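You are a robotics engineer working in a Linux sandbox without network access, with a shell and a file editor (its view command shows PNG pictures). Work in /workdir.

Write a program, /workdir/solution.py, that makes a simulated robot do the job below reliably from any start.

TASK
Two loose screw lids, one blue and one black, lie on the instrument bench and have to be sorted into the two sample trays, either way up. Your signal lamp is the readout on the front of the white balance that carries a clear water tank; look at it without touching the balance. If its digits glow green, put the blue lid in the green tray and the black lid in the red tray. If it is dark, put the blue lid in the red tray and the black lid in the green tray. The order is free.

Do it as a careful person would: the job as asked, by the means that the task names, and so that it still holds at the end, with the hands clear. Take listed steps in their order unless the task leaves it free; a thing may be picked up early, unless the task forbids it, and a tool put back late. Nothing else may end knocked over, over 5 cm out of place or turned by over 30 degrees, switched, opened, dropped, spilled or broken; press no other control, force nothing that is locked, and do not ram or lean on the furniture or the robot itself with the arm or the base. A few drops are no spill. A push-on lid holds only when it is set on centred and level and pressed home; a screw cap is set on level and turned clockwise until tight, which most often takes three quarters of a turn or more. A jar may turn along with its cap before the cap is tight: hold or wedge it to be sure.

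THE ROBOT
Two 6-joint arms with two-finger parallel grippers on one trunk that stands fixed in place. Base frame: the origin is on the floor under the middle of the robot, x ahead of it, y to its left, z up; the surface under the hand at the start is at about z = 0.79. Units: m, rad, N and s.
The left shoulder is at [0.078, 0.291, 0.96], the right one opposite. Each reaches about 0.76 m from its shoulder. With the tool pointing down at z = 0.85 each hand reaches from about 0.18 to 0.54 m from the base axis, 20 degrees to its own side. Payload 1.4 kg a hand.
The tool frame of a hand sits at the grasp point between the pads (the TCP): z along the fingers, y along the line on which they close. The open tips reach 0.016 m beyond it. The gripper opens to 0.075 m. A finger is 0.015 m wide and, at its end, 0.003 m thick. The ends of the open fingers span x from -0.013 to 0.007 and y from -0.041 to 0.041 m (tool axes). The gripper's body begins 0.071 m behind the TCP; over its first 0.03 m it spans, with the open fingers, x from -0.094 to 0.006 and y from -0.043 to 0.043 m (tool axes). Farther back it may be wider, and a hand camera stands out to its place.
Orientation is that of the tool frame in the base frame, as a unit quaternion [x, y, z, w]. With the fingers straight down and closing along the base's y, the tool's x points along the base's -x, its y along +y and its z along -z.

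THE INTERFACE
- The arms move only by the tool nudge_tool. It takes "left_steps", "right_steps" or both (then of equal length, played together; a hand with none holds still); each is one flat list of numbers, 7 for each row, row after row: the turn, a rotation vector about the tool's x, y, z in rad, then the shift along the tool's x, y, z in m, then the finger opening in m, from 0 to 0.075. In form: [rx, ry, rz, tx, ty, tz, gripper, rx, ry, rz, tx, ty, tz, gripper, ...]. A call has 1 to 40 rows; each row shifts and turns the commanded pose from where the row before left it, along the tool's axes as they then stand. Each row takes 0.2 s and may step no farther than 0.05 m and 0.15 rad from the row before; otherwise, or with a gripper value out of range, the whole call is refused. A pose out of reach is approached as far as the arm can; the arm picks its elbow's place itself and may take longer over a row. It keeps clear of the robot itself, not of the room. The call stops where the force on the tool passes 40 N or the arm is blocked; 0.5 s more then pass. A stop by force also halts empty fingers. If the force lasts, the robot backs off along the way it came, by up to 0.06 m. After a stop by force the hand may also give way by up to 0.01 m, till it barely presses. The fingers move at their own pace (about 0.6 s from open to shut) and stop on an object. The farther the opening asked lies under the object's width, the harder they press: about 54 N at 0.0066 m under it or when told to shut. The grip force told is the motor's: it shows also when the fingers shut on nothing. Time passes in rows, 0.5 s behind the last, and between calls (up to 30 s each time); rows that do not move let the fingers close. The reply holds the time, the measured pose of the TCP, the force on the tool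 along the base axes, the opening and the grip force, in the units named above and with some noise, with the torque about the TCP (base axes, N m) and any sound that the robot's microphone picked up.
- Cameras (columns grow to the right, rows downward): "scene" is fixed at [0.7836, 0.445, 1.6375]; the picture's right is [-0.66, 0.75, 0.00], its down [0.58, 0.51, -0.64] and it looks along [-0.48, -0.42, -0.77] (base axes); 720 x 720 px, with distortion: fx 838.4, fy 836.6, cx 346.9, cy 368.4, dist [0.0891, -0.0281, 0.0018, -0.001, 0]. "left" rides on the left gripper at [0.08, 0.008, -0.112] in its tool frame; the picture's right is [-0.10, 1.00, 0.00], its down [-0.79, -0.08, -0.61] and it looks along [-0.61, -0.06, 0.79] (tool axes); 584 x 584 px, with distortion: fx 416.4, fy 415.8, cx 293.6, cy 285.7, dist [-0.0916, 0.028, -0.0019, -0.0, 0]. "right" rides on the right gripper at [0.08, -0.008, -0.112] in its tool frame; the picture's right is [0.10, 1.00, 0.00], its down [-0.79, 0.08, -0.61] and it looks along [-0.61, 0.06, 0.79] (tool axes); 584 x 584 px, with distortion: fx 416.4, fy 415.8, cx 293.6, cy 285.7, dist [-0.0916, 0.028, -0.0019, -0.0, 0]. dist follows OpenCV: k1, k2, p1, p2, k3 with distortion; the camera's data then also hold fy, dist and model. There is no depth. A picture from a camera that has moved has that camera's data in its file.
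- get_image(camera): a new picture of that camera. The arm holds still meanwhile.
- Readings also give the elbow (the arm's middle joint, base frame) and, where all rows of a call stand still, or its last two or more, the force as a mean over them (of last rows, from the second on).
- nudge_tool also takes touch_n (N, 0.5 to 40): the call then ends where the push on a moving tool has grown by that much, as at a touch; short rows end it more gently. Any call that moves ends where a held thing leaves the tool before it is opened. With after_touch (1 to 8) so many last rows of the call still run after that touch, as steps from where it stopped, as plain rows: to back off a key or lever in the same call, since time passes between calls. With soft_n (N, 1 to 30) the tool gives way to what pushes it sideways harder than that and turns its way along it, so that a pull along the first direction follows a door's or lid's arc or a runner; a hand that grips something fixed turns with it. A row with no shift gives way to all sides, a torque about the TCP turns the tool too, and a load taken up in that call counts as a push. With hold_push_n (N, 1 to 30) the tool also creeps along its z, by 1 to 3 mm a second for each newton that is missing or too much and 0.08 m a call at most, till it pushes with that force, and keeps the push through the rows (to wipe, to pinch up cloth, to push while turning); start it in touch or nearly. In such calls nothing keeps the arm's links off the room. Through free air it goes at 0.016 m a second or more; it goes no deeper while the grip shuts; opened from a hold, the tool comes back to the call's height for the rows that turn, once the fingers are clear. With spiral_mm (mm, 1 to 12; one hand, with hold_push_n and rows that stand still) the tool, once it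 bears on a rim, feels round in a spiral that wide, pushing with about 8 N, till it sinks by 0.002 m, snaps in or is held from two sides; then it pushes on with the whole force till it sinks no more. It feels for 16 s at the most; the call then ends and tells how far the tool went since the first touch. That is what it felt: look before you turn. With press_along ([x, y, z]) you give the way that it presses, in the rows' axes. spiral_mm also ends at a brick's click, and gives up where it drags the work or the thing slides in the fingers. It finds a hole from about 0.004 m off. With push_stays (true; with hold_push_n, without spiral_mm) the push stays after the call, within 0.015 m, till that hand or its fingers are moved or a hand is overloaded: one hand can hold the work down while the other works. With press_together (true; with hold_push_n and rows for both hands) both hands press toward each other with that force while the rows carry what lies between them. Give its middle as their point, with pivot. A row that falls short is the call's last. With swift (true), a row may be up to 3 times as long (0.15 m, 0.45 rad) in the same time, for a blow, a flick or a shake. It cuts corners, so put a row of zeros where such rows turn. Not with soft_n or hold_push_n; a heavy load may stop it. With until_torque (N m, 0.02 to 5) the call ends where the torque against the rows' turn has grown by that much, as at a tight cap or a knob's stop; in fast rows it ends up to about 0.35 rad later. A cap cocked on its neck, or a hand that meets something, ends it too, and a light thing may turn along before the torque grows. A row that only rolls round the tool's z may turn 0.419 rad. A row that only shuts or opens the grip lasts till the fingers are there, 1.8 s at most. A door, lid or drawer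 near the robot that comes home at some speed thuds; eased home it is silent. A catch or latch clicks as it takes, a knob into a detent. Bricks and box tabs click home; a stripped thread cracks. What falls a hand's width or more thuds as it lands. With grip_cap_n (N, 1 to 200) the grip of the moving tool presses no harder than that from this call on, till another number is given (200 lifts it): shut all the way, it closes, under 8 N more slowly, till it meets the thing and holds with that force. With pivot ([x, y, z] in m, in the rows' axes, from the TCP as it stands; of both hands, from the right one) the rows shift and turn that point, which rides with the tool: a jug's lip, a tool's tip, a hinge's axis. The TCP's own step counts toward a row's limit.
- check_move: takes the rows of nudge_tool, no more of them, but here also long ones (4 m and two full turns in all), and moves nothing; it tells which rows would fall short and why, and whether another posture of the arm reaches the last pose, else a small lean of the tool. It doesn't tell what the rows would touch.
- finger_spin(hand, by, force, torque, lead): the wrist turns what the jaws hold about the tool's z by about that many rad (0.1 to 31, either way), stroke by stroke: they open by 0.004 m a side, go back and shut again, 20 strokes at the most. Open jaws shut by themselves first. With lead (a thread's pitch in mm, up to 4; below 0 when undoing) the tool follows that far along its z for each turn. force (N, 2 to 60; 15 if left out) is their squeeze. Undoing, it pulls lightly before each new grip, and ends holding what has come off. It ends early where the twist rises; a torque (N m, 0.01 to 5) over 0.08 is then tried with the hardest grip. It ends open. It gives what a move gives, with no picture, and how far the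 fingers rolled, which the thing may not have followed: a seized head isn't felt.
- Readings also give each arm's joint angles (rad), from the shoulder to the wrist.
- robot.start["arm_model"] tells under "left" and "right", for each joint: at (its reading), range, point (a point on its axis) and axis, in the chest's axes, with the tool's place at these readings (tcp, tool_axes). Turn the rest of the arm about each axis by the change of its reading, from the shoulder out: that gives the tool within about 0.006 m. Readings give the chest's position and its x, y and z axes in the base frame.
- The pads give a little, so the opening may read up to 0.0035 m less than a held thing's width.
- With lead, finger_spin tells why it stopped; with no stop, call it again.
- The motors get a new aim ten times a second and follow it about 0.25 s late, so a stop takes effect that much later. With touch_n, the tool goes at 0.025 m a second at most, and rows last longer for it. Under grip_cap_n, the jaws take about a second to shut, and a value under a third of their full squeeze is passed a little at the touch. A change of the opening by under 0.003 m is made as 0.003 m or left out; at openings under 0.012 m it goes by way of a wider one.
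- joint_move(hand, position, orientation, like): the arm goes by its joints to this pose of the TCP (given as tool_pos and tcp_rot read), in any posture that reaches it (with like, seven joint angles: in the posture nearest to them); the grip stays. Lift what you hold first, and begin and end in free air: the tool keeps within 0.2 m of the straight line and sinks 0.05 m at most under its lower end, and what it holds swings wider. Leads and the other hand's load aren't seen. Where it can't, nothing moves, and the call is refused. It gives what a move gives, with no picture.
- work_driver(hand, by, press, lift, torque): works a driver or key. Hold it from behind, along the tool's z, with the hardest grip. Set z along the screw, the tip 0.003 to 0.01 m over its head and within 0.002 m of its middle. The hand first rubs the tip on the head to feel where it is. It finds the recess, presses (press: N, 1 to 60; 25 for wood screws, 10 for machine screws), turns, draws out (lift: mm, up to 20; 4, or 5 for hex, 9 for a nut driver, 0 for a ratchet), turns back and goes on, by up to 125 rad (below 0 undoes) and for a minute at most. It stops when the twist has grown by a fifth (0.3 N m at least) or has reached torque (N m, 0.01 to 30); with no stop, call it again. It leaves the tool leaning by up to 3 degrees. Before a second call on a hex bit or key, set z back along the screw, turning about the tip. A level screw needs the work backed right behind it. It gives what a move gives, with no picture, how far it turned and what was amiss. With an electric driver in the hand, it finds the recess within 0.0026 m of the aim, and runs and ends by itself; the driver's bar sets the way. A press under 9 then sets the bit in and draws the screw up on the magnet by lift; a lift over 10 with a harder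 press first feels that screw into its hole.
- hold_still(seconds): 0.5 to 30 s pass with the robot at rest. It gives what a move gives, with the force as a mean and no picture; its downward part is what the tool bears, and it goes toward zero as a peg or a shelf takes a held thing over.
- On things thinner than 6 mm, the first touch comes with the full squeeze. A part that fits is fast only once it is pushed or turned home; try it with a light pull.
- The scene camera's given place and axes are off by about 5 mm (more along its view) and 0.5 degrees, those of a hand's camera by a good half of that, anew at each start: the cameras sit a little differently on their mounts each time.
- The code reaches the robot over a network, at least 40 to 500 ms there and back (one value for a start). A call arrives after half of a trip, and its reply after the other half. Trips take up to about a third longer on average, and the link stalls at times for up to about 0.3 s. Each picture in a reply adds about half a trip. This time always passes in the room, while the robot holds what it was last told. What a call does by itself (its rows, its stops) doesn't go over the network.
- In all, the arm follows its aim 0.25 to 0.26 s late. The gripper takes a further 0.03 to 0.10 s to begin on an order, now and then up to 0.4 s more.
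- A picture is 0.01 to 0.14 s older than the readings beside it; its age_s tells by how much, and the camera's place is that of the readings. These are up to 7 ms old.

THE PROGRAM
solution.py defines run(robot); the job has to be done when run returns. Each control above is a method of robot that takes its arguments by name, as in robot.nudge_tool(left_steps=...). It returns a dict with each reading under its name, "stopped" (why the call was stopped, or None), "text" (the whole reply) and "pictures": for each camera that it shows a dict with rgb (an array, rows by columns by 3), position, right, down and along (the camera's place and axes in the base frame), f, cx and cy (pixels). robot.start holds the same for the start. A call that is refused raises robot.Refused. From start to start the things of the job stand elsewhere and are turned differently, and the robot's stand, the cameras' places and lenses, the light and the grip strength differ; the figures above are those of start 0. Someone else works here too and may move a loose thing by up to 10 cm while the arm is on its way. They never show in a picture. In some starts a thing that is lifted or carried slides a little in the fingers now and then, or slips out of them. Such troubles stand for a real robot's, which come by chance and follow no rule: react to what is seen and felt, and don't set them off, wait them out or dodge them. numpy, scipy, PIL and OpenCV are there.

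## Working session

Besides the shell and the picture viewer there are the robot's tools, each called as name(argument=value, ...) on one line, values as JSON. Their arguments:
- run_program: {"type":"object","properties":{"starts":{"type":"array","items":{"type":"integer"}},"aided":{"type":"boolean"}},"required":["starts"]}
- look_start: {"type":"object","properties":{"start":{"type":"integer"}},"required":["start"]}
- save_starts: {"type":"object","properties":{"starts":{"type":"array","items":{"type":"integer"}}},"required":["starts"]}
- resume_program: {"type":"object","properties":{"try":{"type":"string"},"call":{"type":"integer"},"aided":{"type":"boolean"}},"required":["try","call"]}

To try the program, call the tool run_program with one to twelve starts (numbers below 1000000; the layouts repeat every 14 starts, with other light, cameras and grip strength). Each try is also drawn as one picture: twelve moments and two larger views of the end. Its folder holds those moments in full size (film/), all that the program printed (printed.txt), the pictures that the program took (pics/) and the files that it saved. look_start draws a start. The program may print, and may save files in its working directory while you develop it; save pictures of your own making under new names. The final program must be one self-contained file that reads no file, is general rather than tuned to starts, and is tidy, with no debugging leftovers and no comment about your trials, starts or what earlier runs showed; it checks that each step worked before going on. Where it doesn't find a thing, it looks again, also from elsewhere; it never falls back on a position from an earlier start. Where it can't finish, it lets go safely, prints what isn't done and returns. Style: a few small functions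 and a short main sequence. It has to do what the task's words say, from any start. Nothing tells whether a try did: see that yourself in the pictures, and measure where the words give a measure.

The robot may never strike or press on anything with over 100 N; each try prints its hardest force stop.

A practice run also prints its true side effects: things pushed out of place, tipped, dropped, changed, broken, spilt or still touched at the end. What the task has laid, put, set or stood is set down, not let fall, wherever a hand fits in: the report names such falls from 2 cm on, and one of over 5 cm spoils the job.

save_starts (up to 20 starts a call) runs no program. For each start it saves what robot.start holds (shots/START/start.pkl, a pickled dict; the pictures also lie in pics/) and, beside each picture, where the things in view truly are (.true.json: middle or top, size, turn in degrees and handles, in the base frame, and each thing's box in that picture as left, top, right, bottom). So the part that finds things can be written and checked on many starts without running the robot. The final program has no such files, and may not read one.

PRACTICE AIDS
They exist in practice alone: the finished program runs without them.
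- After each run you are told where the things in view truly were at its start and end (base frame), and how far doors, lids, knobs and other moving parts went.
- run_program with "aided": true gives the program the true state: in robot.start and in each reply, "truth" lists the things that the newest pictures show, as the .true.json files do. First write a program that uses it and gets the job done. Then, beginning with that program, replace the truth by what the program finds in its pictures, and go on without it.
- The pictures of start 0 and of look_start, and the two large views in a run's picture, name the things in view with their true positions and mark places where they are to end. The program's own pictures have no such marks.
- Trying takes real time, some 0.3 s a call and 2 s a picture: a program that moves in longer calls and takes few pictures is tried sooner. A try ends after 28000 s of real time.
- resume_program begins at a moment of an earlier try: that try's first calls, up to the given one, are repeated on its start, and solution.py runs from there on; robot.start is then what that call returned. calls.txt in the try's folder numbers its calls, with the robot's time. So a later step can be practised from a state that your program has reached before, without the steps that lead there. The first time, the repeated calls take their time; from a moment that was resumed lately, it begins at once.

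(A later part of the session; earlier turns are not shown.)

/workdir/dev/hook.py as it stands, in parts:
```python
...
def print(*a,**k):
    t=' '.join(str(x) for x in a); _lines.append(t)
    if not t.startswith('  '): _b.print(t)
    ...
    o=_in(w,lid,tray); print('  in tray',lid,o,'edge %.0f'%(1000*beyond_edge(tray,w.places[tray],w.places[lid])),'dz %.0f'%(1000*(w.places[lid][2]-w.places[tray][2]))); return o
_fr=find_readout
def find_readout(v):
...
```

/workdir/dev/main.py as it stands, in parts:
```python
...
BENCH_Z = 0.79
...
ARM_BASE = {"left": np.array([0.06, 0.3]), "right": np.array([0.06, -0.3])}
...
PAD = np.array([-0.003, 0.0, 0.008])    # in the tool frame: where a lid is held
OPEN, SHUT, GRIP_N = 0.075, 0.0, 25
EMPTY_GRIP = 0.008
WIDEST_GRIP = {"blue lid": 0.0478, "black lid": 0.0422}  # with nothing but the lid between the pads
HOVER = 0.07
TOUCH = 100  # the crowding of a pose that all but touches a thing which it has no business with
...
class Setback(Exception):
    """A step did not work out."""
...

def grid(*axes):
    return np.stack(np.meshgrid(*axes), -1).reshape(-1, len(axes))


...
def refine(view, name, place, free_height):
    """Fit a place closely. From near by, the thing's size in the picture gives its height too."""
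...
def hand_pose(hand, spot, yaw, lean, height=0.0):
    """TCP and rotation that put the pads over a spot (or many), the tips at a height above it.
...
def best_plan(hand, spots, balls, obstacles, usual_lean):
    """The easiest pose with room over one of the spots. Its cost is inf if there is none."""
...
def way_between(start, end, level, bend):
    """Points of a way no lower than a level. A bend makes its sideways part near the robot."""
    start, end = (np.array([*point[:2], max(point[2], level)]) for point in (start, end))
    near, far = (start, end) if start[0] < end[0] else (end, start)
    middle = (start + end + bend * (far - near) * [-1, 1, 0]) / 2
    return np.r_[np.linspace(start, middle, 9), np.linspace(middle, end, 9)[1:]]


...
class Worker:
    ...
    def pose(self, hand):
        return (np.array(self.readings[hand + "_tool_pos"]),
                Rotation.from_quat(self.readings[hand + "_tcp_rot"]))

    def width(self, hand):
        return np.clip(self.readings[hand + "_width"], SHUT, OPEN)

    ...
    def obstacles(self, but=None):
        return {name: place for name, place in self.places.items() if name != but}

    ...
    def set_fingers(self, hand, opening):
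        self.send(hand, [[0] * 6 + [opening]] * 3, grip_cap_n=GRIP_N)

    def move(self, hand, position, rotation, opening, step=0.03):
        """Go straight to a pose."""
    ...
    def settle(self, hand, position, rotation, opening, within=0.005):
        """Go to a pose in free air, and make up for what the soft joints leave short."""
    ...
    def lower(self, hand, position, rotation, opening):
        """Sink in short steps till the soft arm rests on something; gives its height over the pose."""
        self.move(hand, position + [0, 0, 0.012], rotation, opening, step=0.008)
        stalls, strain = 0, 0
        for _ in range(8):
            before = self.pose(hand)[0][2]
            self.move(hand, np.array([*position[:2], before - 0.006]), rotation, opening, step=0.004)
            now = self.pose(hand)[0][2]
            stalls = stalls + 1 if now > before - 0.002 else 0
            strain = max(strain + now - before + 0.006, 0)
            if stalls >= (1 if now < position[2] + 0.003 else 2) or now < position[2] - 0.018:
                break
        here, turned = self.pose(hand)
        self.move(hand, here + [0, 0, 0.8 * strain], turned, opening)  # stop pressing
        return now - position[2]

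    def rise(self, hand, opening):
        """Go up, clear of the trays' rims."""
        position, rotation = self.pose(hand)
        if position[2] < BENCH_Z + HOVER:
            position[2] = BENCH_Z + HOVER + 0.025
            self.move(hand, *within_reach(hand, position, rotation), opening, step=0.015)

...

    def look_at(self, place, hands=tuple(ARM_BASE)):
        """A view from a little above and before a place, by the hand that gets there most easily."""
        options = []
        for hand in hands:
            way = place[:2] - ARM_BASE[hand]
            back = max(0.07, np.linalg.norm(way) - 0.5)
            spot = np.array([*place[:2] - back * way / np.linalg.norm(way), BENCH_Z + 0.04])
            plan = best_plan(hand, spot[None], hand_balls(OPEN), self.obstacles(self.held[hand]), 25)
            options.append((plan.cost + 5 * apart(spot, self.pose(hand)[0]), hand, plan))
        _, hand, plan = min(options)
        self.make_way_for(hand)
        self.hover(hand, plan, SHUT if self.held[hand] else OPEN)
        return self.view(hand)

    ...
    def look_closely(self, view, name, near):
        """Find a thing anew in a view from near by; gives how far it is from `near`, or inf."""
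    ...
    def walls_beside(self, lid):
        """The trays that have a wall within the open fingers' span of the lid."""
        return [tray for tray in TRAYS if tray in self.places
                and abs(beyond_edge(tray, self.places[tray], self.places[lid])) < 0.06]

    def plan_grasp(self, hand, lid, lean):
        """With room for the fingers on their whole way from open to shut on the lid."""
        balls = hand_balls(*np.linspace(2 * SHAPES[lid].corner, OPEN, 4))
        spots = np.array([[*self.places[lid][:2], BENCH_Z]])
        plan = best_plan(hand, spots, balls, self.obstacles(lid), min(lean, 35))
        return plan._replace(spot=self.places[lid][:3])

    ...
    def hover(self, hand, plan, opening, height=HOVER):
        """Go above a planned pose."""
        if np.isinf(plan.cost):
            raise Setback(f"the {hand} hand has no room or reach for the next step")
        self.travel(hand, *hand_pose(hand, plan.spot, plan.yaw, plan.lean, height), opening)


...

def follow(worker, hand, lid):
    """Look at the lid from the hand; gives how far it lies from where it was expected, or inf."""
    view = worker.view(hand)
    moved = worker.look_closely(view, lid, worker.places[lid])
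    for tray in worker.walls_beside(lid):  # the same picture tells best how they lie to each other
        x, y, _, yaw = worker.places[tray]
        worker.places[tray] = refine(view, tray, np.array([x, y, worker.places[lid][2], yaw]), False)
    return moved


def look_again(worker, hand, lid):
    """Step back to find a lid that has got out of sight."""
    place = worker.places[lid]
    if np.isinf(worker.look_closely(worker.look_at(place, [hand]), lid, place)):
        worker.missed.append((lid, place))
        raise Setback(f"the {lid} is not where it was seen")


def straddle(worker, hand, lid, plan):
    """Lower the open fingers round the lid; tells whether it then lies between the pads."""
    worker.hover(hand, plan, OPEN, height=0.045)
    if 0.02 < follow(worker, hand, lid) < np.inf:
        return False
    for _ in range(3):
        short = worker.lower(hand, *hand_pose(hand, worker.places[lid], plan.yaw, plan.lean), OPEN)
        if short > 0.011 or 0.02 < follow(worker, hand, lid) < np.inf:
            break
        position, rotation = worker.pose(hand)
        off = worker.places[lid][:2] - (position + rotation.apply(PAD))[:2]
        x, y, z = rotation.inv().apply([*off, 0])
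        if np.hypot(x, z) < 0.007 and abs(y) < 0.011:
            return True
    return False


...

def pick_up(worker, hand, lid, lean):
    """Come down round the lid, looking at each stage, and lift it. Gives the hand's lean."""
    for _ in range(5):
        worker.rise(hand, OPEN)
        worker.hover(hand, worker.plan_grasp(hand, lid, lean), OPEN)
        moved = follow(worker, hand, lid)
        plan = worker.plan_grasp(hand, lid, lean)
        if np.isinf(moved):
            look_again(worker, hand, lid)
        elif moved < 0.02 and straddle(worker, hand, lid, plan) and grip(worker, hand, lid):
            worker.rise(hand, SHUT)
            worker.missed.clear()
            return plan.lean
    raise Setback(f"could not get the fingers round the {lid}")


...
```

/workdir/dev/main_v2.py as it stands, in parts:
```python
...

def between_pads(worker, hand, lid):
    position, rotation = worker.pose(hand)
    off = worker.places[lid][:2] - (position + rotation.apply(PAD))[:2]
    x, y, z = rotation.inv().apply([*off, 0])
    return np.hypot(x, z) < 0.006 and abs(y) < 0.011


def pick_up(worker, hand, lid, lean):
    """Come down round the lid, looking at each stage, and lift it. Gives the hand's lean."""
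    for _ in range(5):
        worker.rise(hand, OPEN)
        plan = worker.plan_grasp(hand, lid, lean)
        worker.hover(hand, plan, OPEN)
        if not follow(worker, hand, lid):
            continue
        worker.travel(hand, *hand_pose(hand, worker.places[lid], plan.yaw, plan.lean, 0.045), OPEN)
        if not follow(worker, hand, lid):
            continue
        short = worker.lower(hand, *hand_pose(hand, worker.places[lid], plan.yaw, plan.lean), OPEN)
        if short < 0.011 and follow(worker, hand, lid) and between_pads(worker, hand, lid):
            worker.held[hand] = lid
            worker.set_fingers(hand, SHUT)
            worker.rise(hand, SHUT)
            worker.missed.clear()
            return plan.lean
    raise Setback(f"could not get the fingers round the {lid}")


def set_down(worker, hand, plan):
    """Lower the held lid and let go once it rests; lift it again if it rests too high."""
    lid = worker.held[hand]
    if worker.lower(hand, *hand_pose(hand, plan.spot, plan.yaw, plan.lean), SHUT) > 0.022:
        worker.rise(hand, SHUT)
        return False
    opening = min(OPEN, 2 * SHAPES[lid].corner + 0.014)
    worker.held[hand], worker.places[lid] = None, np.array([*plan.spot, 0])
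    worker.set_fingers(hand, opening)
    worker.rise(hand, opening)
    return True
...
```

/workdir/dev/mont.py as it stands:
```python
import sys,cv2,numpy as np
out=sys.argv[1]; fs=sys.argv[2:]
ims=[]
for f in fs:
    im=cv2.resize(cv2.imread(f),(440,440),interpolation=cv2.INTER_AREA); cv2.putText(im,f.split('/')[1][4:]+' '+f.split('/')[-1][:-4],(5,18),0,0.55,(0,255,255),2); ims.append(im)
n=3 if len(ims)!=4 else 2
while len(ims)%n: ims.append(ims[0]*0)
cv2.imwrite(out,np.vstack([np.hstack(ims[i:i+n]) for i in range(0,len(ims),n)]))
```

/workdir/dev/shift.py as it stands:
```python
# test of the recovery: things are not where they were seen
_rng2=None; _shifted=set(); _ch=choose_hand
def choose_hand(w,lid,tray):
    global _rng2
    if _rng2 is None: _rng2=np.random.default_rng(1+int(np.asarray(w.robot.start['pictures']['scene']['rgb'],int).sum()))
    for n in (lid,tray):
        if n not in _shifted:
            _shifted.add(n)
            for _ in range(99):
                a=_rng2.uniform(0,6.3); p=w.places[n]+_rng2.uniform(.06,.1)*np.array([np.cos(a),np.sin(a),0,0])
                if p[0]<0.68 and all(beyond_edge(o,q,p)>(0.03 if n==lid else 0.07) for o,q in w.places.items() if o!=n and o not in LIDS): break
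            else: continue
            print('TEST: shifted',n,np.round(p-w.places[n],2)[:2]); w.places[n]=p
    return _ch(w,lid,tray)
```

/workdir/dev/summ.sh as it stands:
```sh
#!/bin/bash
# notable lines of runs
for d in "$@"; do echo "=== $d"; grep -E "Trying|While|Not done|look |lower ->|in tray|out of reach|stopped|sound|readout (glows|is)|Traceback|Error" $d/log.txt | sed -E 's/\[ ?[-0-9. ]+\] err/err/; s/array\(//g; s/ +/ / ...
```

```bash
cd /workdir; cp dev/main.py dev/main_v5.py; python - <<'E'
s=open('dev/main.py').read()
def rep(old,new,count=1):
    global s
    assert s.count(old)==count,(old,s.count(old))
    s=s.replace(old,new)
rep('''            before = self.pose(hand)[0][2]
            self.move(hand, np.array([*position[:2], before - 0.006]), rotation, opening, step=0.004)
            now = self.pose(hand)[0][2]
''','''            before = self.pose(hand)[0][2]
            aim, turned = self.pose(hand) if stalls else (position, rotation)  # no steering in touch
            self.move(hand, np.array([*aim[:2], before - 0.006]), turned, opening, step=0.004)
            now = self.pose(hand)[0][2]
''')
rep('''WIDEST_GRIP = {"blue lid": 0.0478, "black lid": 0.0422}  # with nothing but the lid between the pads
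''','''GOOD_GRIP = {"blue lid": (0.0435, 0.0478), "black lid": (0.0385, 0.0422)}  # across the lid alone
''')
a=s.index("def follow("); b=s.index("def look_again(")
s=s[:a]+'''def follow(worker, hand, lid, felt_z=None):
    """Look at the lid from the hand; gives how far it lies from where it was expected, or inf."""
    view, places = worker.view(hand), worker.places
    moved = worker.look_closely(view, lid, places[lid])
    if felt_z and np.isfinite(moved):  # a touch tells the height better than a picture
        places[lid] = refine(view, lid, at_level(places[lid], felt_z), free_height=False)
    for tray in worker.walls_beside(lid):  # one picture tells best how the two lie to each other
        places[tray] = refine(view, tray, at_level(places[tray], places[lid][2]), free_height=False)
    return moved


'''+s[b:]
rep('''def grid(*axes):''','''def at_level(place, z):
    return np.array([*place[:2], z, *place[3:]])


def grid(*axes):''')
rep("np.array([*aim[:2], before - 0.006])","at_level(aim, before - 0.006)")
rep("spots = np.array([[*self.places[lid][:2], BENCH_Z]])\n        plan = best_plan(hand, spots, balls, self.obstacles(lid), min(lean, 35))\n        return plan._replace(spot=self.places[lid][:3])",
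    "spot = self.places[lid][:3]\n        plan = best_plan(hand, at_level(spot, BENCH_Z)[None], balls, self.obstacles(lid), min(lean, 35))\n        return plan._replace(spot=spot)")
rep("start, end = (np.array([*point[:2], max(point[2], level)]) for point in (start, end))","start, end = (at_level(point, max(point[2], level)) for point in (start, end))")
a=s.index("def straddle("); b=s.index("def pick_up(")
s=s[:a]+'''def between_pads(worker, hand, lid):
    position, rotation = worker.pose(hand)
    x, y, z = rotation.inv().apply(at_level(worker.places[lid][:3] - position - rotation.apply(PAD), 0))
    return np.hypot(x, z) < 0.007 and abs(y) < 0.011


def straddle(worker, hand, lid, plan):
    """Lower the open fingers round the lid; tells whether it then lies between the pads."""
    worker.hover(hand, plan, OPEN, height=0.045)
    if 0.02 < follow(worker, hand, lid) < np.inf:
        return False
    for _ in range(3):
        place = worker.places[lid]
        short = worker.lower(hand, *hand_pose(hand, place, plan.yaw, plan.lean), OPEN)
        if short > 0.013 or 0.02 < follow(worker, hand, lid, place[2] + short - 0.002) < np.inf:
            return False
        if between_pads(worker, hand, lid):
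            return True
        worker.settle(hand, *hand_pose(hand, worker.places[lid], plan.yaw, plan.lean, 0.025), OPEN)
    return False


def grip(worker, hand, lid, fussy):
    """Shut the fingers; tells whether they hold the lid, and no tray's wall along with it.

    If fussy, a hold off the lid's middle does not count.
    """
    worker.set_fingers(hand, SHUT)
    least = GOOD_GRIP[lid][0] if fussy else EMPTY_GRIP
    most = GOOD_GRIP[lid][1] if worker.walls_beside(lid) else OPEN
    if least < worker.width(hand) < most:
        worker.held[hand] = lid
        return True
    worker.set_fingers(hand, OPEN)
    return False


'''+s[b:]
rep('''    for _ in range(5):
        worker.rise(hand, OPEN)
''','''    for count in range(6):
        worker.rise(hand, OPEN)
''')
rep("and grip(worker, hand, lid):","and grip(worker, hand, lid, count < 3):")
open('dev/main.py','w').write(s)

h=open('dev/hook.py').read()
if '_bt=' not in h:
    h=h.replace("_fr=find_readout","_bt=between_pads\ndef between_pads(w,hand,lid):\n    o=_bt(w,hand,lid); p,R=w.pose(hand); print('  pads',lid,o,np.round(R.inv().apply(at_level(w.places[lid][:3]-p-R.apply(PAD),0))*1000,1)); return o\n_fr=find_readout")
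    open('dev/hook.py','w').write(h)
E
awk 'length>110{print FILENAME": "FNR}' dev/main.py; sed -i 's/look |lower ->/look |pads|TEST|lower ->/' dev/summ.sh; cat dev/main.py dev/hook.py dev/wall.py > solution.py; python -c "import solution"
```

```text
(no output)
```

run_program(starts=[38,25,20,35], aided=true)

```text
start 38: the program ran to its end; ended at 209 s after 135 calls; force stops 0; side effects: none; picture: runs/017_start38/film.png
truly, at the start (base frame, m): cap middle [0.4, -0.17, 0.803], turned -90.0 degrees; tray pass top [0.585, -0.085, 0.794], turned -115.0 degrees; lid middle [0.39, -0.04, 0.798], turned -90.0 degrees; tray hold top [0.37, 0.152, 0.794], turned 43.0 degrees; sample tray middle [0.37, 0.152, 0.807], turned 43.0 degrees; density balance power button middle [0.536, -0.362, 0.839], slid to -0.0 (shut 0.0, open 0.003); sample tray middle [0.585, -0.085, 0.807], turned -115.0 degrees; density balance zero button middle [0.536, -0.388, 0.839], slid to -0.0 (shut 0.0, open 0.003); density balance enter button middle [0.536, -0.418, 0.839], slid to -0.0 (shut 0.0, open 0.003); fifth instrument bench drawer middle [0.421, 0.045, 0.619], slid to 0.0 (shut 0.0, open 0.36); water tank middle [0.66, -0.34, 0.897], turned -90.0 degrees; density balance middle [0.645, -0.34, 0.893], turned -90.0 degrees; sixth instrument bench drawer middle [0.421, -0.365, 0.619], slid to 0.0 (shut 0.0, open 0.36)
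truly, at the end (base frame, m): cap middle [0.585, -0.103, 0.807], turned -58.0 degrees; tray pass top [0.585, -0.085, 0.794], turned -115.0 degrees; lid middle [0.375, 0.154, 0.802], turned -104.0 degrees; tray hold top [0.372, 0.155, 0.794], turned 43.0 degrees; sample tray middle [0.372, 0.155, 0.807], turned 43.0 degrees; density balance power button middle [0.536, -0.362, 0.839], slid to -0.0 (shut 0.0, open 0.003); density balance zero button middle [0.536, -0.388, 0.839], slid to -0.0 (shut 0.0, open 0.003); hard rubber durometer lever middle [0.586, 0.38, 1.097], turned to 0.5 degrees (shut 0.0, open 70.0); density balance enter button middle [0.536, -0.418, 0.839], slid to -0.0 (shut 0.0, open 0.003); hard rubber durometer head middle [0.565, 0.44, 1.13], slid to 0.0003 (shut 0.0, open 0.036); hard rubber durometer power button middle [0.55, 0.382, 0.837], slid to -0.0 (shut 0.0, open 0.003); hard rubber durometer middle [0.6, 0.44, 0.955], turned -90.0 degrees; water tank middle [0.66, -0.34, 0.897], turned -90.0 degrees; sixth instrument bench drawer middle [0.421, -0.365, 0.619], slid to 0.0 (shut 0.0, open 0.36); density balance middle [0.645, -0.34, 0.893], turned -90.0 degrees; sample tray middle [0.585, -0.085, 0.807], turned -115.0 degrees
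truly, parts that move: density balance power button slides from 0 (shut) to 3 (open) mm: -0 at the start, -0 to -0 on the way, -0 at the end; density balance zero button slides from 0 (shut) to 3 (open) mm: -0 at the start, -0 to -0 on the way, -0 at the end; density balance enter button slides from 0 (shut) to 3 (open) mm: -0 at the start, -0 to -0 on the way, -0 at the end; fifth instrument bench drawer slides from 0 (shut) to 360 (open) mm: 0 at the start, 0 to 0 on the way, 0 at the end; sixth instrument bench drawer slides from 0 (shut) to 360 (open) mm: 0 at the start, 0 to 0 on the way, 0 at the end; hard rubber durometer lever turns from 0 (shut) to 70 (open) degrees: 0.5 at the start, 0.5 to 0.5 on the way, 0.5 at the end; hard rubber durometer head slides from 0 (shut) to 36 (open) mm: 0.3 at the start, 0.3 to 0.3 on the way, 0.3 at the end; hard rubber durometer power button slides from 0 (shut) to 3 (open) mm: -0 at the start, -0 to -0 on the way, -0 at the end
The readout glows.
TEST: set blue lid inside red tray [0.341 0.166 0.794] gap 6
Trying again: test
TEST: set black lid outside red tray [0.347 0.026 0.79 ] gap 9
Trying again: test
The blue lid is in the green tray.
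The black lid is in the red tray.

start 25: the program ran to its end; ended at 193 s after 140 calls; force stops 0; side effects: none; picture: runs/017_start25/film.png
truly, at the start (base frame, m): cap middle [0.4, -0.12, 0.803], turned -90.0 degrees; tray pass top [0.694, 0.005, 0.794], turned -10.0 degrees; lid middle [0.39, 0.01, 0.798], turned -90.0 degrees; tray hold top [0.53, 0.182, 0.794], turned -5.0 degrees; density balance power button middle [0.536, -0.312, 0.839], slid to -0.0 (shut 0.0, open 0.003); density balance zero button middle [0.536, -0.338, 0.839], slid to -0.0 (shut 0.0, open 0.003); sample tray middle [0.53, 0.182, 0.807], turned -5.0 degrees; density balance enter button middle [0.536, -0.368, 0.839], slid to -0.0 (shut 0.0, open 0.003); cleaner bottle middle [0.521, 0.327, 0.874], turned 27.0 degrees; water tank middle [0.66, -0.29, 0.897], turned -90.0 degrees; density balance middle [0.645, -0.29, 0.893], turned -90.0 degrees; fifth instrument bench drawer middle [0.421, 0.095, 0.619], slid to 0.0 (shut 0.0, open 0.36); sixth instrument bench drawer middle [0.421, -0.315, 0.619], slid to 0.0 (shut 0.0, open 0.36); sample tray middle [0.694, 0.005, 0.807], turned -10.0 degrees
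truly, at the end (base frame, m): cap middle [0.683, -0.011, 0.807], turned -55.0 degrees; tray pass top [0.697, 0.004, 0.794], turned -10.0 degrees; lid middle [0.56, 0.176, 0.802], turned -78.0 degrees; tray hold top [0.549, 0.178, 0.794], turned -11.0 degrees; cleaner bottle middle [0.521, 0.327, 0.874], turned 27.0 degrees; density balance power button middle [0.536, -0.312, 0.839], slid to -0.0 (shut 0.0, open 0.003); density balance zero button middle [0.536, -0.338, 0.839], slid to -0.0 (shut 0.0, open 0.003); density balance enter button middle [0.536, -0.368, 0.839], slid to -0.0 (shut 0.0, open 0.003); hard rubber durometer lever middle [0.586, 0.43, 1.097], turned to 0.5 degrees (shut 0.0, open 70.0); hard rubber durometer power button middle [0.55, 0.432, 0.837], slid to -0.0 (shut 0.0, open 0.003); hard rubber durometer head middle [0.565, 0.49, 1.13], slid to 0.0003 (shut 0.0, open 0.036); sample tray middle [0.549, 0.178, 0.807], turned -11.0 degrees; water tank middle [0.66, -0.29, 0.897], turned -90.0 degrees; hard rubber durometer middle [0.6, 0.49, 0.955], turned -90.0 degrees; hard rubber durometer zero button middle [0.55, 0.548, 0.838], slid to -0.0 (shut 0.0, open 0.003); density balance middle [0.645, -0.29, 0.893], turned -90.0 degrees
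truly, parts that move: density balance power button slides from 0 (shut) to 3 (open) mm: -0 at the start, -0 to -0 on the way, -0 at the end; density balance zero button slides from 0 (shut) to 3 (open) mm: -0 at the start, -0 to -0 on the way, -0 at the end; density balance enter button slides from 0 (shut) to 3 (open) mm: -0 at the start, -0 to -0 on the way, -0 at the end; fifth instrument bench drawer slides from 0 (shut) to 360 (open) mm: 0 at the start, 0 to 0 on the way, 0 at the end; sixth instrument bench drawer slides from 0 (shut) to 360 (open) mm: 0 at the start, 0 to 0 on the way, 0 at the end; hard rubber durometer power button slides from 0 (shut) to 3 (open) mm: -0 at the start, -0 to -0 on the way, -0 at the end; hard rubber durometer head slides from 0 (shut) to 36 (open) mm: 0.3 at the start, 0.3 to 0.3 on the way, 0.3 at the end; hard rubber durometer zero button slides from 0 (shut) to 3 (open) mm: -0 at the start, -0 to -0 on the way, -0 at the end
The readout glows.
TEST: set blue lid inside red tray [0.489 0.187 0.794] gap 8
Trying again: test
TEST: set black lid outside red tray [0.436 0.271 0.79 ] gap 8
Trying again: test
The blue lid is in the green tray.
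The black lid is in the red tray.

start 20: the program ran to its end; ended at 201 s after 137 calls; force stops 0; side effects: none; picture: runs/017_start20/film.png
truly, at the start (base frame, m): cap middle [0.45, -0.07, 0.803], turned -90.0 degrees; tray pass top [0.663, -0.012, 0.794], turned 128.0 degrees; lid middle [0.44, 0.06, 0.798], turned -90.0 degrees; tray hold top [0.467, 0.277, 0.794], turned -116.0 degrees; sample tray middle [0.467, 0.277, 0.807], turned -116.0 degrees; density balance enter button middle [0.586, -0.318, 0.839], slid to -0.0 (shut 0.0, open 0.003); density balance zero button middle [0.586, -0.288, 0.839], slid to -0.0 (shut 0.0, open 0.003); density balance power button middle [0.586, -0.262, 0.839], slid to -0.0 (shut 0.0, open 0.003); sixth instrument bench drawer middle [0.471, -0.265, 0.619], slid to 0.0 (shut 0.0, open 0.36)
truly, at the end (base frame, m): cap middle [0.664, -0.002, 0.807], turned -39.0 degrees; tray pass top [0.663, -0.012, 0.794], turned 128.0 degrees; lid middle [0.49, 0.282, 0.802], turned -48.0 degrees; tray hold top [0.468, 0.277, 0.794], turned -116.0 degrees; sample tray middle [0.468, 0.277, 0.807], turned -116.0 degrees; density balance enter button middle [0.586, -0.318, 0.839], slid to -0.0 (shut 0.0, open 0.003); density balance zero button middle [0.586, -0.288, 0.839], slid to -0.0 (shut 0.0, open 0.003); density balance power button middle [0.586, -0.262, 0.839], slid to -0.0 (shut 0.0, open 0.003); cleaner bottle middle [0.655, 0.358, 0.874], turned -88.0 degrees; hard rubber durometer head middle [0.615, 0.54, 1.13], slid to 0.0003 (shut 0.0, open 0.036); sixth instrument bench drawer middle [0.471, -0.265, 0.619], slid to 0.0 (shut 0.0, open 0.36)
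truly, parts that move: density balance enter button slides from 0 (shut) to 3 (open) mm: -0 at the start, -0 to -0 on the way, -0 at the end; density balance zero button slides from 0 (shut) to 3 (open) mm: -0 at the start, -0 to -0 on the way, -0 at the end; density balance power button slides from 0 (shut) to 3 (open) mm: -0 at the start, -0 to -0 on the way, -0 at the end; sixth instrument bench drawer slides from 0 (shut) to 360 (open) mm: 0 at the start, 0 to 0 on the way, 0 at the end; hard rubber durometer lever turns from 0 (shut) to 70 (open) degrees: 0.5 at the start, 0.5 to 0.5 on the way, 0.5 at the end; hard rubber durometer head slides from 0 (shut) to 36 (open) mm: 0.3 at the start, 0.3 to 0.3 on the way, 0.3 at the end; fifth instrument bench drawer slides from 0 (shut) to 360 (open) mm: 0 at the start, 0 to 0 on the way, 0 at the end; hard rubber durometer power button slides from 0 (shut) to 3 (open) mm: -0 at the start, -0 to -0 on the way, -0 at the end
The readout glows.
TEST: set blue lid outside red tray [0.364 0.21  0.79 ] gap 8
Trying again: test
TEST: set black lid outside green tray [0.546 0.04  0.79 ] gap 11
Trying again: test
The blue lid is in the green tray.
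The black lid is in the red tray.

start 35: the program ran to its end; ended at 562 s after 303 calls; force stops 0; side effects: none; picture: runs/017_start35/film.png
truly, at the start (base frame, m): cap middle [0.4, -0.12, 0.803], turned -90.0 degrees; tray pass top [0.608, -0.078, 0.794], turned -16.0 degrees; lid middle [0.39, 0.01, 0.798], turned -90.0 degrees; tray hold top [0.5, 0.156, 0.794], turned -116.0 degrees; sample tray middle [0.5, 0.156, 0.807], turned -116.0 degrees; density balance power button middle [0.536, -0.312, 0.839], slid to -0.0 (shut 0.0, open 0.003); density balance zero button middle [0.536, -0.338, 0.839], slid to -0.0 (shut 0.0, open 0.003); density balance enter button middle [0.536, -0.368, 0.839], slid to -0.0 (shut 0.0, open 0.003); sample tray middle [0.608, -0.078, 0.807], turned -16.0 degrees; fifth instrument bench drawer middle [0.421, 0.095, 0.619], slid to 0.0 (shut 0.0, open 0.36); water tank middle [0.66, -0.29, 0.897], turned -90.0 degrees; cleaner bottle middle [0.61, 0.352, 0.874], turned -8.0 degrees; sixth instrument bench drawer middle [0.421, -0.315, 0.619], slid to 0.0 (shut 0.0, open 0.36); density balance middle [0.645, -0.29, 0.893], turned -90.0 degrees; gauge block middle [0.68, 0.24, 0.795], turned -90.0 degrees
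truly, at the end (base frame, m): cap middle [0.576, -0.082, 0.807], turned -123.0 degrees; tray pass top [0.611, -0.08, 0.794], turned -16.0 degrees; lid middle [0.614, 0.179, 0.798], turned -60.0 degrees; tray hold top [0.5, 0.156, 0.794], turned -116.0 degrees; density balance power button middle [0.536, -0.312, 0.839], slid to -0.0 (shut 0.0, open 0.003); density balance zero button middle [0.536, -0.338, 0.839], slid to -0.0 (shut 0.0, open 0.003); density balance enter button middle [0.536, -0.368, 0.839], slid to -0.0 (shut 0.0, open 0.003); hard rubber durometer lever middle [0.586, 0.43, 1.097], turned to 0.5 degrees (shut 0.0, open 70.0); sample tray middle [0.5, 0.156, 0.807], turned -116.0 degrees; hard rubber durometer power button middle [0.55, 0.432, 0.837], slid to -0.0 (shut 0.0, open 0.003); hard rubber durometer head middle [0.565, 0.49, 1.13], slid to 0.0003 (shut 0.0, open 0.036); cleaner bottle middle [0.61, 0.352, 0.874], turned -8.0 degrees; water tank middle [0.66, -0.29, 0.897], turned -90.0 degrees; hard rubber durometer middle [0.6, 0.49, 0.955], turned -90.0 degrees; density balance middle [0.645, -0.29, 0.893], turned -90.0 degrees; sixth instrument bench drawer middle [0.421, -0.315, 0.619], slid to 0.0 (shut 0.0, open 0.36)
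truly, parts that move: density balance power button slides from 0 (shut) to 3 (open) mm: -0 at the start, -0 to -0 on the way, -0 at the end; density balance zero button slides from 0 (shut) to 3 (open) mm: -0 at the start, -0 to -0 on the way, -0 at the end; density balance enter button slides from 0 (shut) to 3 (open) mm: -0 at the start, -0 to -0 on the way, -0 at the end; fifth instrument bench drawer slides from 0 (shut) to 360 (open) mm: 0 at the start, 0 to 0 on the way, 0 at the end; sixth instrument bench drawer slides from 0 (shut) to 360 (open) mm: 0 at the start, 0 to 0 on the way, 0 at the end; hard rubber durometer lever turns from 0 (shut) to 70 (open) degrees: 0.5 at the start, 0.5 to 0.5 on the way, 0.5 at the end; hard rubber durometer power button slides from 0 (shut) to 3 (open) mm: -0 at the start, -0 to -0 on the way, -0 at the end; hard rubber durometer head slides from 0 (shut) to 36 (open) mm: 0.3 at the start, 0.3 to 0.3 on the way, 0.3 at the end
The readout glows.
TEST: set blue lid outside red tray [0.396 0.156 0.79 ] gap 5
Trying again: test
TEST: set black lid outside red tray [0.62  0.176 0.79 ] gap 10
Trying again: test
Trying again: the black lid is not where it was seen
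Trying again: the black lid is not where it was seen
Trying again: could not find the black lid
Trying again: the black lid is not where it was seen
Trying again: the black lid is not where it was seen
Trying again: could not find the black lid
Trying again: the black lid is not where it was seen
Trying again: the black lid is not where it was seen
Trying again: could not find the black lid
The blue lid is in the green tray.
Not done: the black lid is not in the red tray.
```

```bash
cd /workdir; awk '/TEST: set black/{f=1} f' runs/017_start35/log.txt | cut -c1-175 | sed -E 's/ +/ /g' | grep -v "^ #" | head -40; ls runs/017_start35/pics/*.png | xargs -n1 basename | sed 's/.png//' | sort -n | tr '\n' ' ' | cut -c1-700; echo; dev/summ.sh runs/017_start{38,25,20} | grep -E "===|pads|lower|TEST" | cut -c1-60
```

```text
TEST: set black lid outside red tray [0.62 0.176 0.79 ] gap 10
Trying again: test
 note blue lid [ 0.575 -0.083] err mm [-1 -1 -4]; black lid [0.669 0.201] err mm [55 22 0]; green tray [ 0.612 -0.08 ] err mm [1 0 0]; red tray [0.502 0.158] err mm [2 2 0];
 plan left 77 cost 0.00 [0.5023 0.1577 0.794 ] yaw 0 lean 15
 plan left 1 cost 3.11 [0.6691 0.2007 0.79 ] yaw 15 lean 35
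 plan right 77 cost 1.82 [0.489 0.1308 0.794 ] yaw 15 lean 35
 plan right 1 cost inf [0.6691 0.2007 0.79 ] yaw -90 lean 0
 plan left 1 cost 3.11 [0.6691 0.2007 0.79 ] yaw 15 lean 35
 look left black lid None [0.6691 0.2007 0.79 0. ] err mm [55 22 0] rel [ -1. 2. -80.]
 plan left 1 cost 3.11 [0.6691 0.2007 0.79 ] yaw 15 lean 35
 plan left 1 cost 1.97 [0.5535 0.2196 0.83 ] yaw -15 lean 15
 look left black lid None [0.6691 0.2007 0.79 0. ] err mm [55 22 0] rel [ 117. -19. -121.]
Trying again: the black lid is not where it was seen
 note blue lid [ 0.575 -0.083] err mm [-1 -1 -4]; green tray [ 0.612 -0.08 ] err mm [1 0 0]; red tray [0.502 0.158] err mm [2 2 0]; bottle [0.631 0.334] err mm [ 21 -18 0]
 note blue lid [ 0.575 -0.083] err mm [-1 -1 -4]; green tray [ 0.612 -0.08 ] err mm [1 0 0]; red tray [0.502 0.158] err mm [2 2 0]
 note blue lid [ 0.575 -0.083] err mm [-1 -1 -4]; green tray [ 0.611 -0.08 ] err mm [0 0 0]; red tray [0.502 0.158] err mm [2 2 0]; bottle [0.629 0.336] err mm [ 19 -16 0]
 note blue lid [ 0.575 -0.083] err mm [-1 -1 -4]; black lid [ 0.629 -0.012] err mm [ 15 -191 0]; green tray [ 0.611 -0.08 ] err mm [0 0 0]; red tray [0.502 0.158] err mm 
 plan left 77 cost 0.00 [0.5024 0.1576 0.794 ] yaw 0 lean 15
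 plan left 1 cost 8.75 [ 0.629 -0.0118 0.79 ] yaw 15 lean 45
 plan right 77 cost 1.85 [0.4893 0.1306 0.794 ] yaw 15 lean 35
 plan right 1 cost 7.73 [ 0.629 -0.0118 0.79 ] yaw -15 lean 40
 plan left 1 cost 8.75 [ 0.629 -0.0118 0.79 ] yaw 15 lean 45
 look left black lid None [ 0.629 -0.0118 0.79 0. ] err mm [ 15 -191 0] rel [ 0. -1. -84.]
 plan left 1 cost 11.15 [ 0.629 -0.0118 0.79 ] yaw 15 lean 45
 plan left 1 cost 0.22 [0.4985 0.0598 0.83 ] yaw 15 lean 30
 look left black lid None [ 0.629 -0.0118 0.79 0. ] err mm [ 15 -191 0] rel [ 132. -71. -121.]
Trying again: the black lid is not where it was seen
 note blue lid [ 0.575 -0.083] err mm [-1 -1 -4]; green tray [ 0.611 -0.08 ] err mm [0 0 0]; red tray [0.502 0.158] err mm [2 2 0]; bottle [0.632 0.335] err mm [ 22 -17 0]
 note blue lid [ 0.575 -0.083] err mm [-1 -1 -4]; green tray [ 0.612 -0.08 ] err mm [1 0 0]; red tray [0.502 0.158] err mm [2 2 0]
 note blue lid [ 0.575 -0.083] err mm [-1 -1 -4]; green tray [ 0.611 -0.08 ] err mm [0 0 0]; red tray [0.502 0.158] err mm [2 2 0]; bottle [0.63 0.337] err mm [ 20 -15 0]
 note blue lid [ 0.575 -0.083] err mm [-1 -1 -4]; green tray [ 0.612 -0.08 ] err mm [1 0 0]; red tray [0.502 0.158] err mm [2 2 0]; bottle [0.62 0.333] err mm [ 10 -19 0]
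 note blue lid [ 0.575 -0.083] err mm [-1 -1 -4]; green tray [ 0.612 -0.08 ] err mm [1 0 0]; red tray [0.503 0.158] err mm [3 2 0]; bottle [0.621 0.336] err mm [ 11 -16 0]
 plan left 1 cost 0.90 [0.4718 0.0164 0.83 ] yaw -30 lean 30
 plan right 1 cost 4.71 [ 0.5244 -0.1146 0.83 ] yaw -75 lean 30
 note blue lid [ 0.582 -0.109] err mm [ 6 -27 -4]; green tray [ 0.612 -0.104] err mm [ 1 -24 0]
 plan left 1 cost 1.46 [0.4361 0.1791 0.83 ] yaw 45 lean 30
 plan right 1 cost 0.00 [0.4076 0.0594 0.83 ] yaw 0 lean 25
 note red tray [0.506 0.173] err mm [ 6 17 0]
Trying again: could not find the black lid
 note blue lid [ 0.575 -0.083] err mm [-1 -1 -4]; black lid [0.67 0.2 ] err mm [56 21 0]; green tray [ 0.611 -0.079] err mm [0 1 0]; red tray [0.502 0.158] err mm [2 2 0]; b
000_left 000_right 000_scene 003_scene 004_right 005_left 006_scene 007_right 008_left 012_right 015_right 022_right 040_scene 041_right 042_left 046_left 048_left 055_left 062_left 074_left 077_scene 078_right 079_left 082_left 084_left 092_left 109_scene 110_right 111_left 115_left 119_left 123_scene 124_right 125_left 130_scene 131_right 132_left 136_scene 137_right 138_left 141_scene 142_right 143_left 147_left 150_left 152_scene 153_right 154_left 157_scene 158_right 159_left 162_scene 163_right 164_left 167_scene 168_right 169_left 172_scene 173_right 174_left 178_left 184_right 187_scene 188_right 189_left 193_left 198_left 200_scene 201_right 202_left 205_scene 206_right 207_left 210

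=== runs/017_start38
 lower -> -4.0 mm xy err [-0. 1.]
 pads blue lid True [-0.4 -2.1 0.2]
 lower -> 13.7 mm xy err [-1. 2.]
TEST: set blue lid inside red tray [0.341 0.166 0.794] gap 6
 lower -> -0.8 mm xy err [0. 1.]
 pads blue lid True [-0.1 -1.1 0.1]
 lower -> 14.6 mm xy err [2. 0.]
 lower -> 1.8 mm xy err [-0. 1.]
 pads black lid True [-3.5 3.4 0.9]
 lower -> 4.8 mm xy err [-0. -1.]
TEST: set black lid outside red tray [0.347 0.026 0.79 ] gap
 lower -> 1.3 mm xy err [-1. 1.]
 pads black lid True [-2.6 4. 0.2]
 lower -> 2.5 mm xy err [-0. -0.]
=== runs/017_start25
 lower -> -1.1 mm xy err [ 0. -0.]
 pads blue lid True [-4.7 1. 3.3]
 lower -> 14.9 mm xy err [ 3. -1.]
TEST: set blue lid inside red tray [0.489 0.187 0.794] gap 8
 lower -> 5.3 mm xy err [-1. 0.]
 pads blue lid True [ 1.8 0.7 -0.3]
 lower -> 13.4 mm xy err [ 3. -1.]
 lower -> -0.3 mm xy err [ 1. -1.]
 pads black lid True [-3.2 1.3 1.2]
 lower -> 19.9 mm xy err [-7. 2.]
TEST: set black lid outside red tray [0.436 0.271 0.79 ] gap
 lower -> 0.9 mm xy err [ 2. -1.]
 pads black lid False [-7.9 3.3 6.8]
 lower -> 2.4 mm xy err [1. 1.]
 pads black lid True [ 2.8 -4.3 -2.4]
 lower -> -1.9 mm xy err [ 2. -0.]
=== runs/017_start20
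 lower -> 6.4 mm xy err [ 1. -1.]
 pads blue lid True [ 4.1 -1.7 -2.9]
 lower -> 4.0 mm xy err [2. 0.]
TEST: set blue lid outside red tray [0.364 0.21 0.79 ] gap 8
 lower -> 3.6 mm xy err [0. 1.]
 pads blue lid True [ 0.5 -4.9 -0.4]
 lower -> 0.1 mm xy err [2. 0.]
 lower -> 6.4 mm xy err [1. 0.]
 pads black lid True [ 2.5 -2. -0.9]
 lower -> -1.4 mm xy err [ 1. -1.]
TEST: set black lid outside green tray [0.546 0.04 0.79 ] ga
 lower -> -1.6 mm xy err [ 1. -0.]
 pads black lid True [-2.7 -2.8 1.3]
 lower -> -3.0 mm xy err [ 1. -0.]
```

```bash
cd /workdir; python dev/mont.py dev/m1.png runs/017_start35/pics/{109_scene,110_right,111_left,115_left,119_left,131_right}.png; python dev/comp.py runs/017_start35 0.614,0.179 109_scene 110_right 111_left 115_left 119_left | grep -v "^  "; cp dev/m1.png dev/m2.png; python dev/mont.py dev/m1.png runs/017_start35/pics/{109_scene,110_right,111_left,115_left,119_left,131_right}.png
```

```text
109_scene 0.12 [0.6  0.24]
110_right 0.8 [0.67 0.2 ]
111_left 0.27 [0.69 0.22]
115_left 0.35 [0.69 0.24]
119_left 0.29 [0.61 0.14]
```

View /workdir/dev/m1.png

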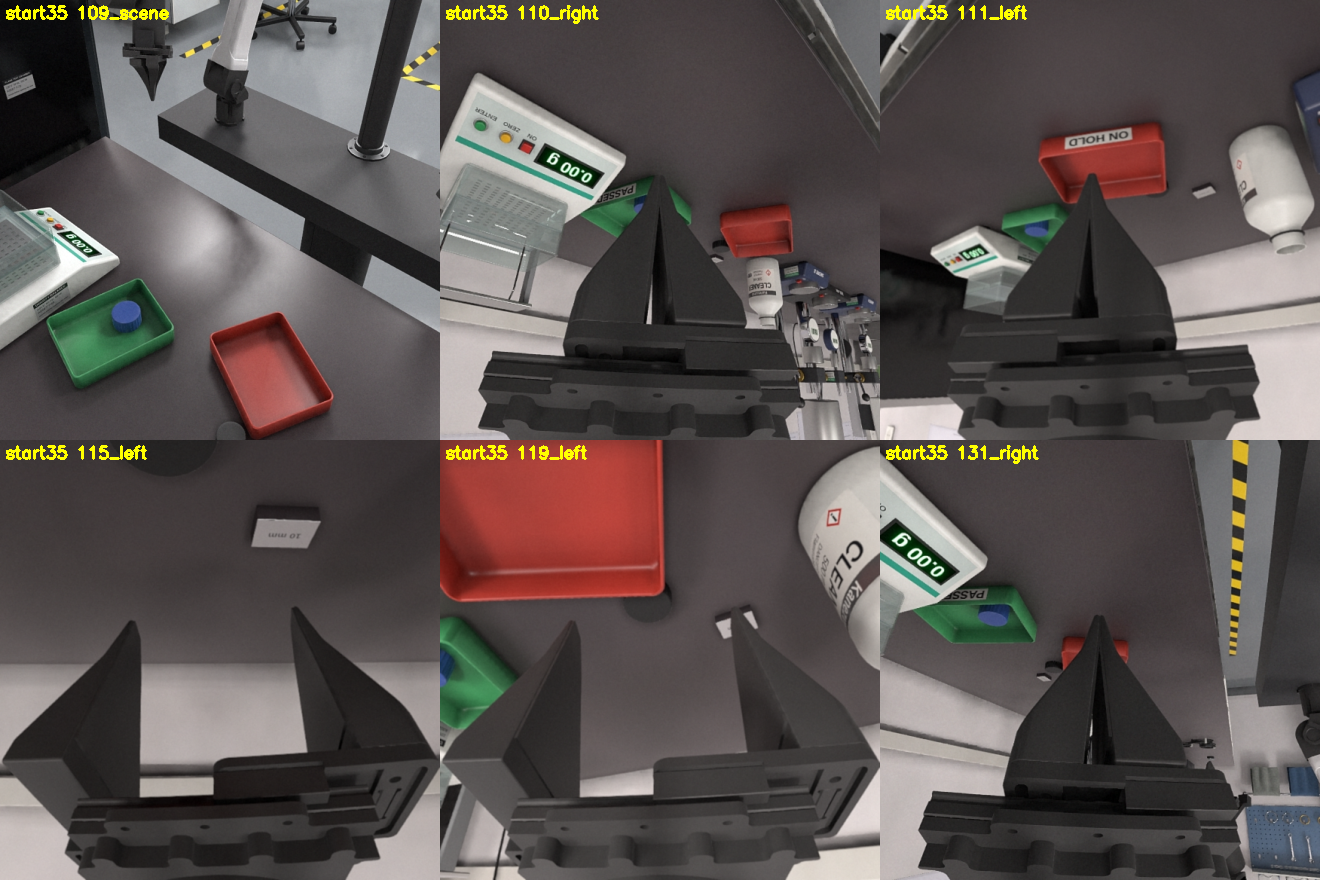

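```bash
cd /workdir; python - <<'E'
s=open('dev/main.py').read()
def rep(old,new,count=1):
    global s
    assert s.count(old)==count,(old,s.count(old))
    s=s.replace(old,new)
rep('''    def look_at(self, place, hands=tuple(ARM_BASE)):''','''    def look_at(self, place, hands=tuple(ARM_BASE), farthest=np.inf):''')
rep('''            back = max(0.07, np.linalg.norm(way) - 0.5)
''','''            back = min(max(0.07, np.linalg.norm(way) - 0.5), farthest)
''')
rep('''    """Step back to find a lid that has got out of sight."""
    place = worker.places[lid]
    if np.isinf(worker.look_closely(worker.look_at(place, [hand]), lid, place)):
        worker.missed.append((lid, place))
        raise Setback(f"the {lid} is not where it was seen")
''','''    """Step back a little, then farther, to find a lid that has got out of sight."""
    place = worker.places[lid]
    views = (worker.look_at(place, [hand], farthest) for farthest in (0.04, np.inf))
    if all(np.isinf(worker.look_closely(view, lid, place)) for view in views):
        worker.missed.append((lid, place))
        raise Setback(f"the {lid} is not where it was seen")
''')
open('dev/main.py','w').write(s)
E
cat dev/main.py dev/hook.py dev/shift.py > solution.py; python -c "import solution"
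```

```text
(no output)
```

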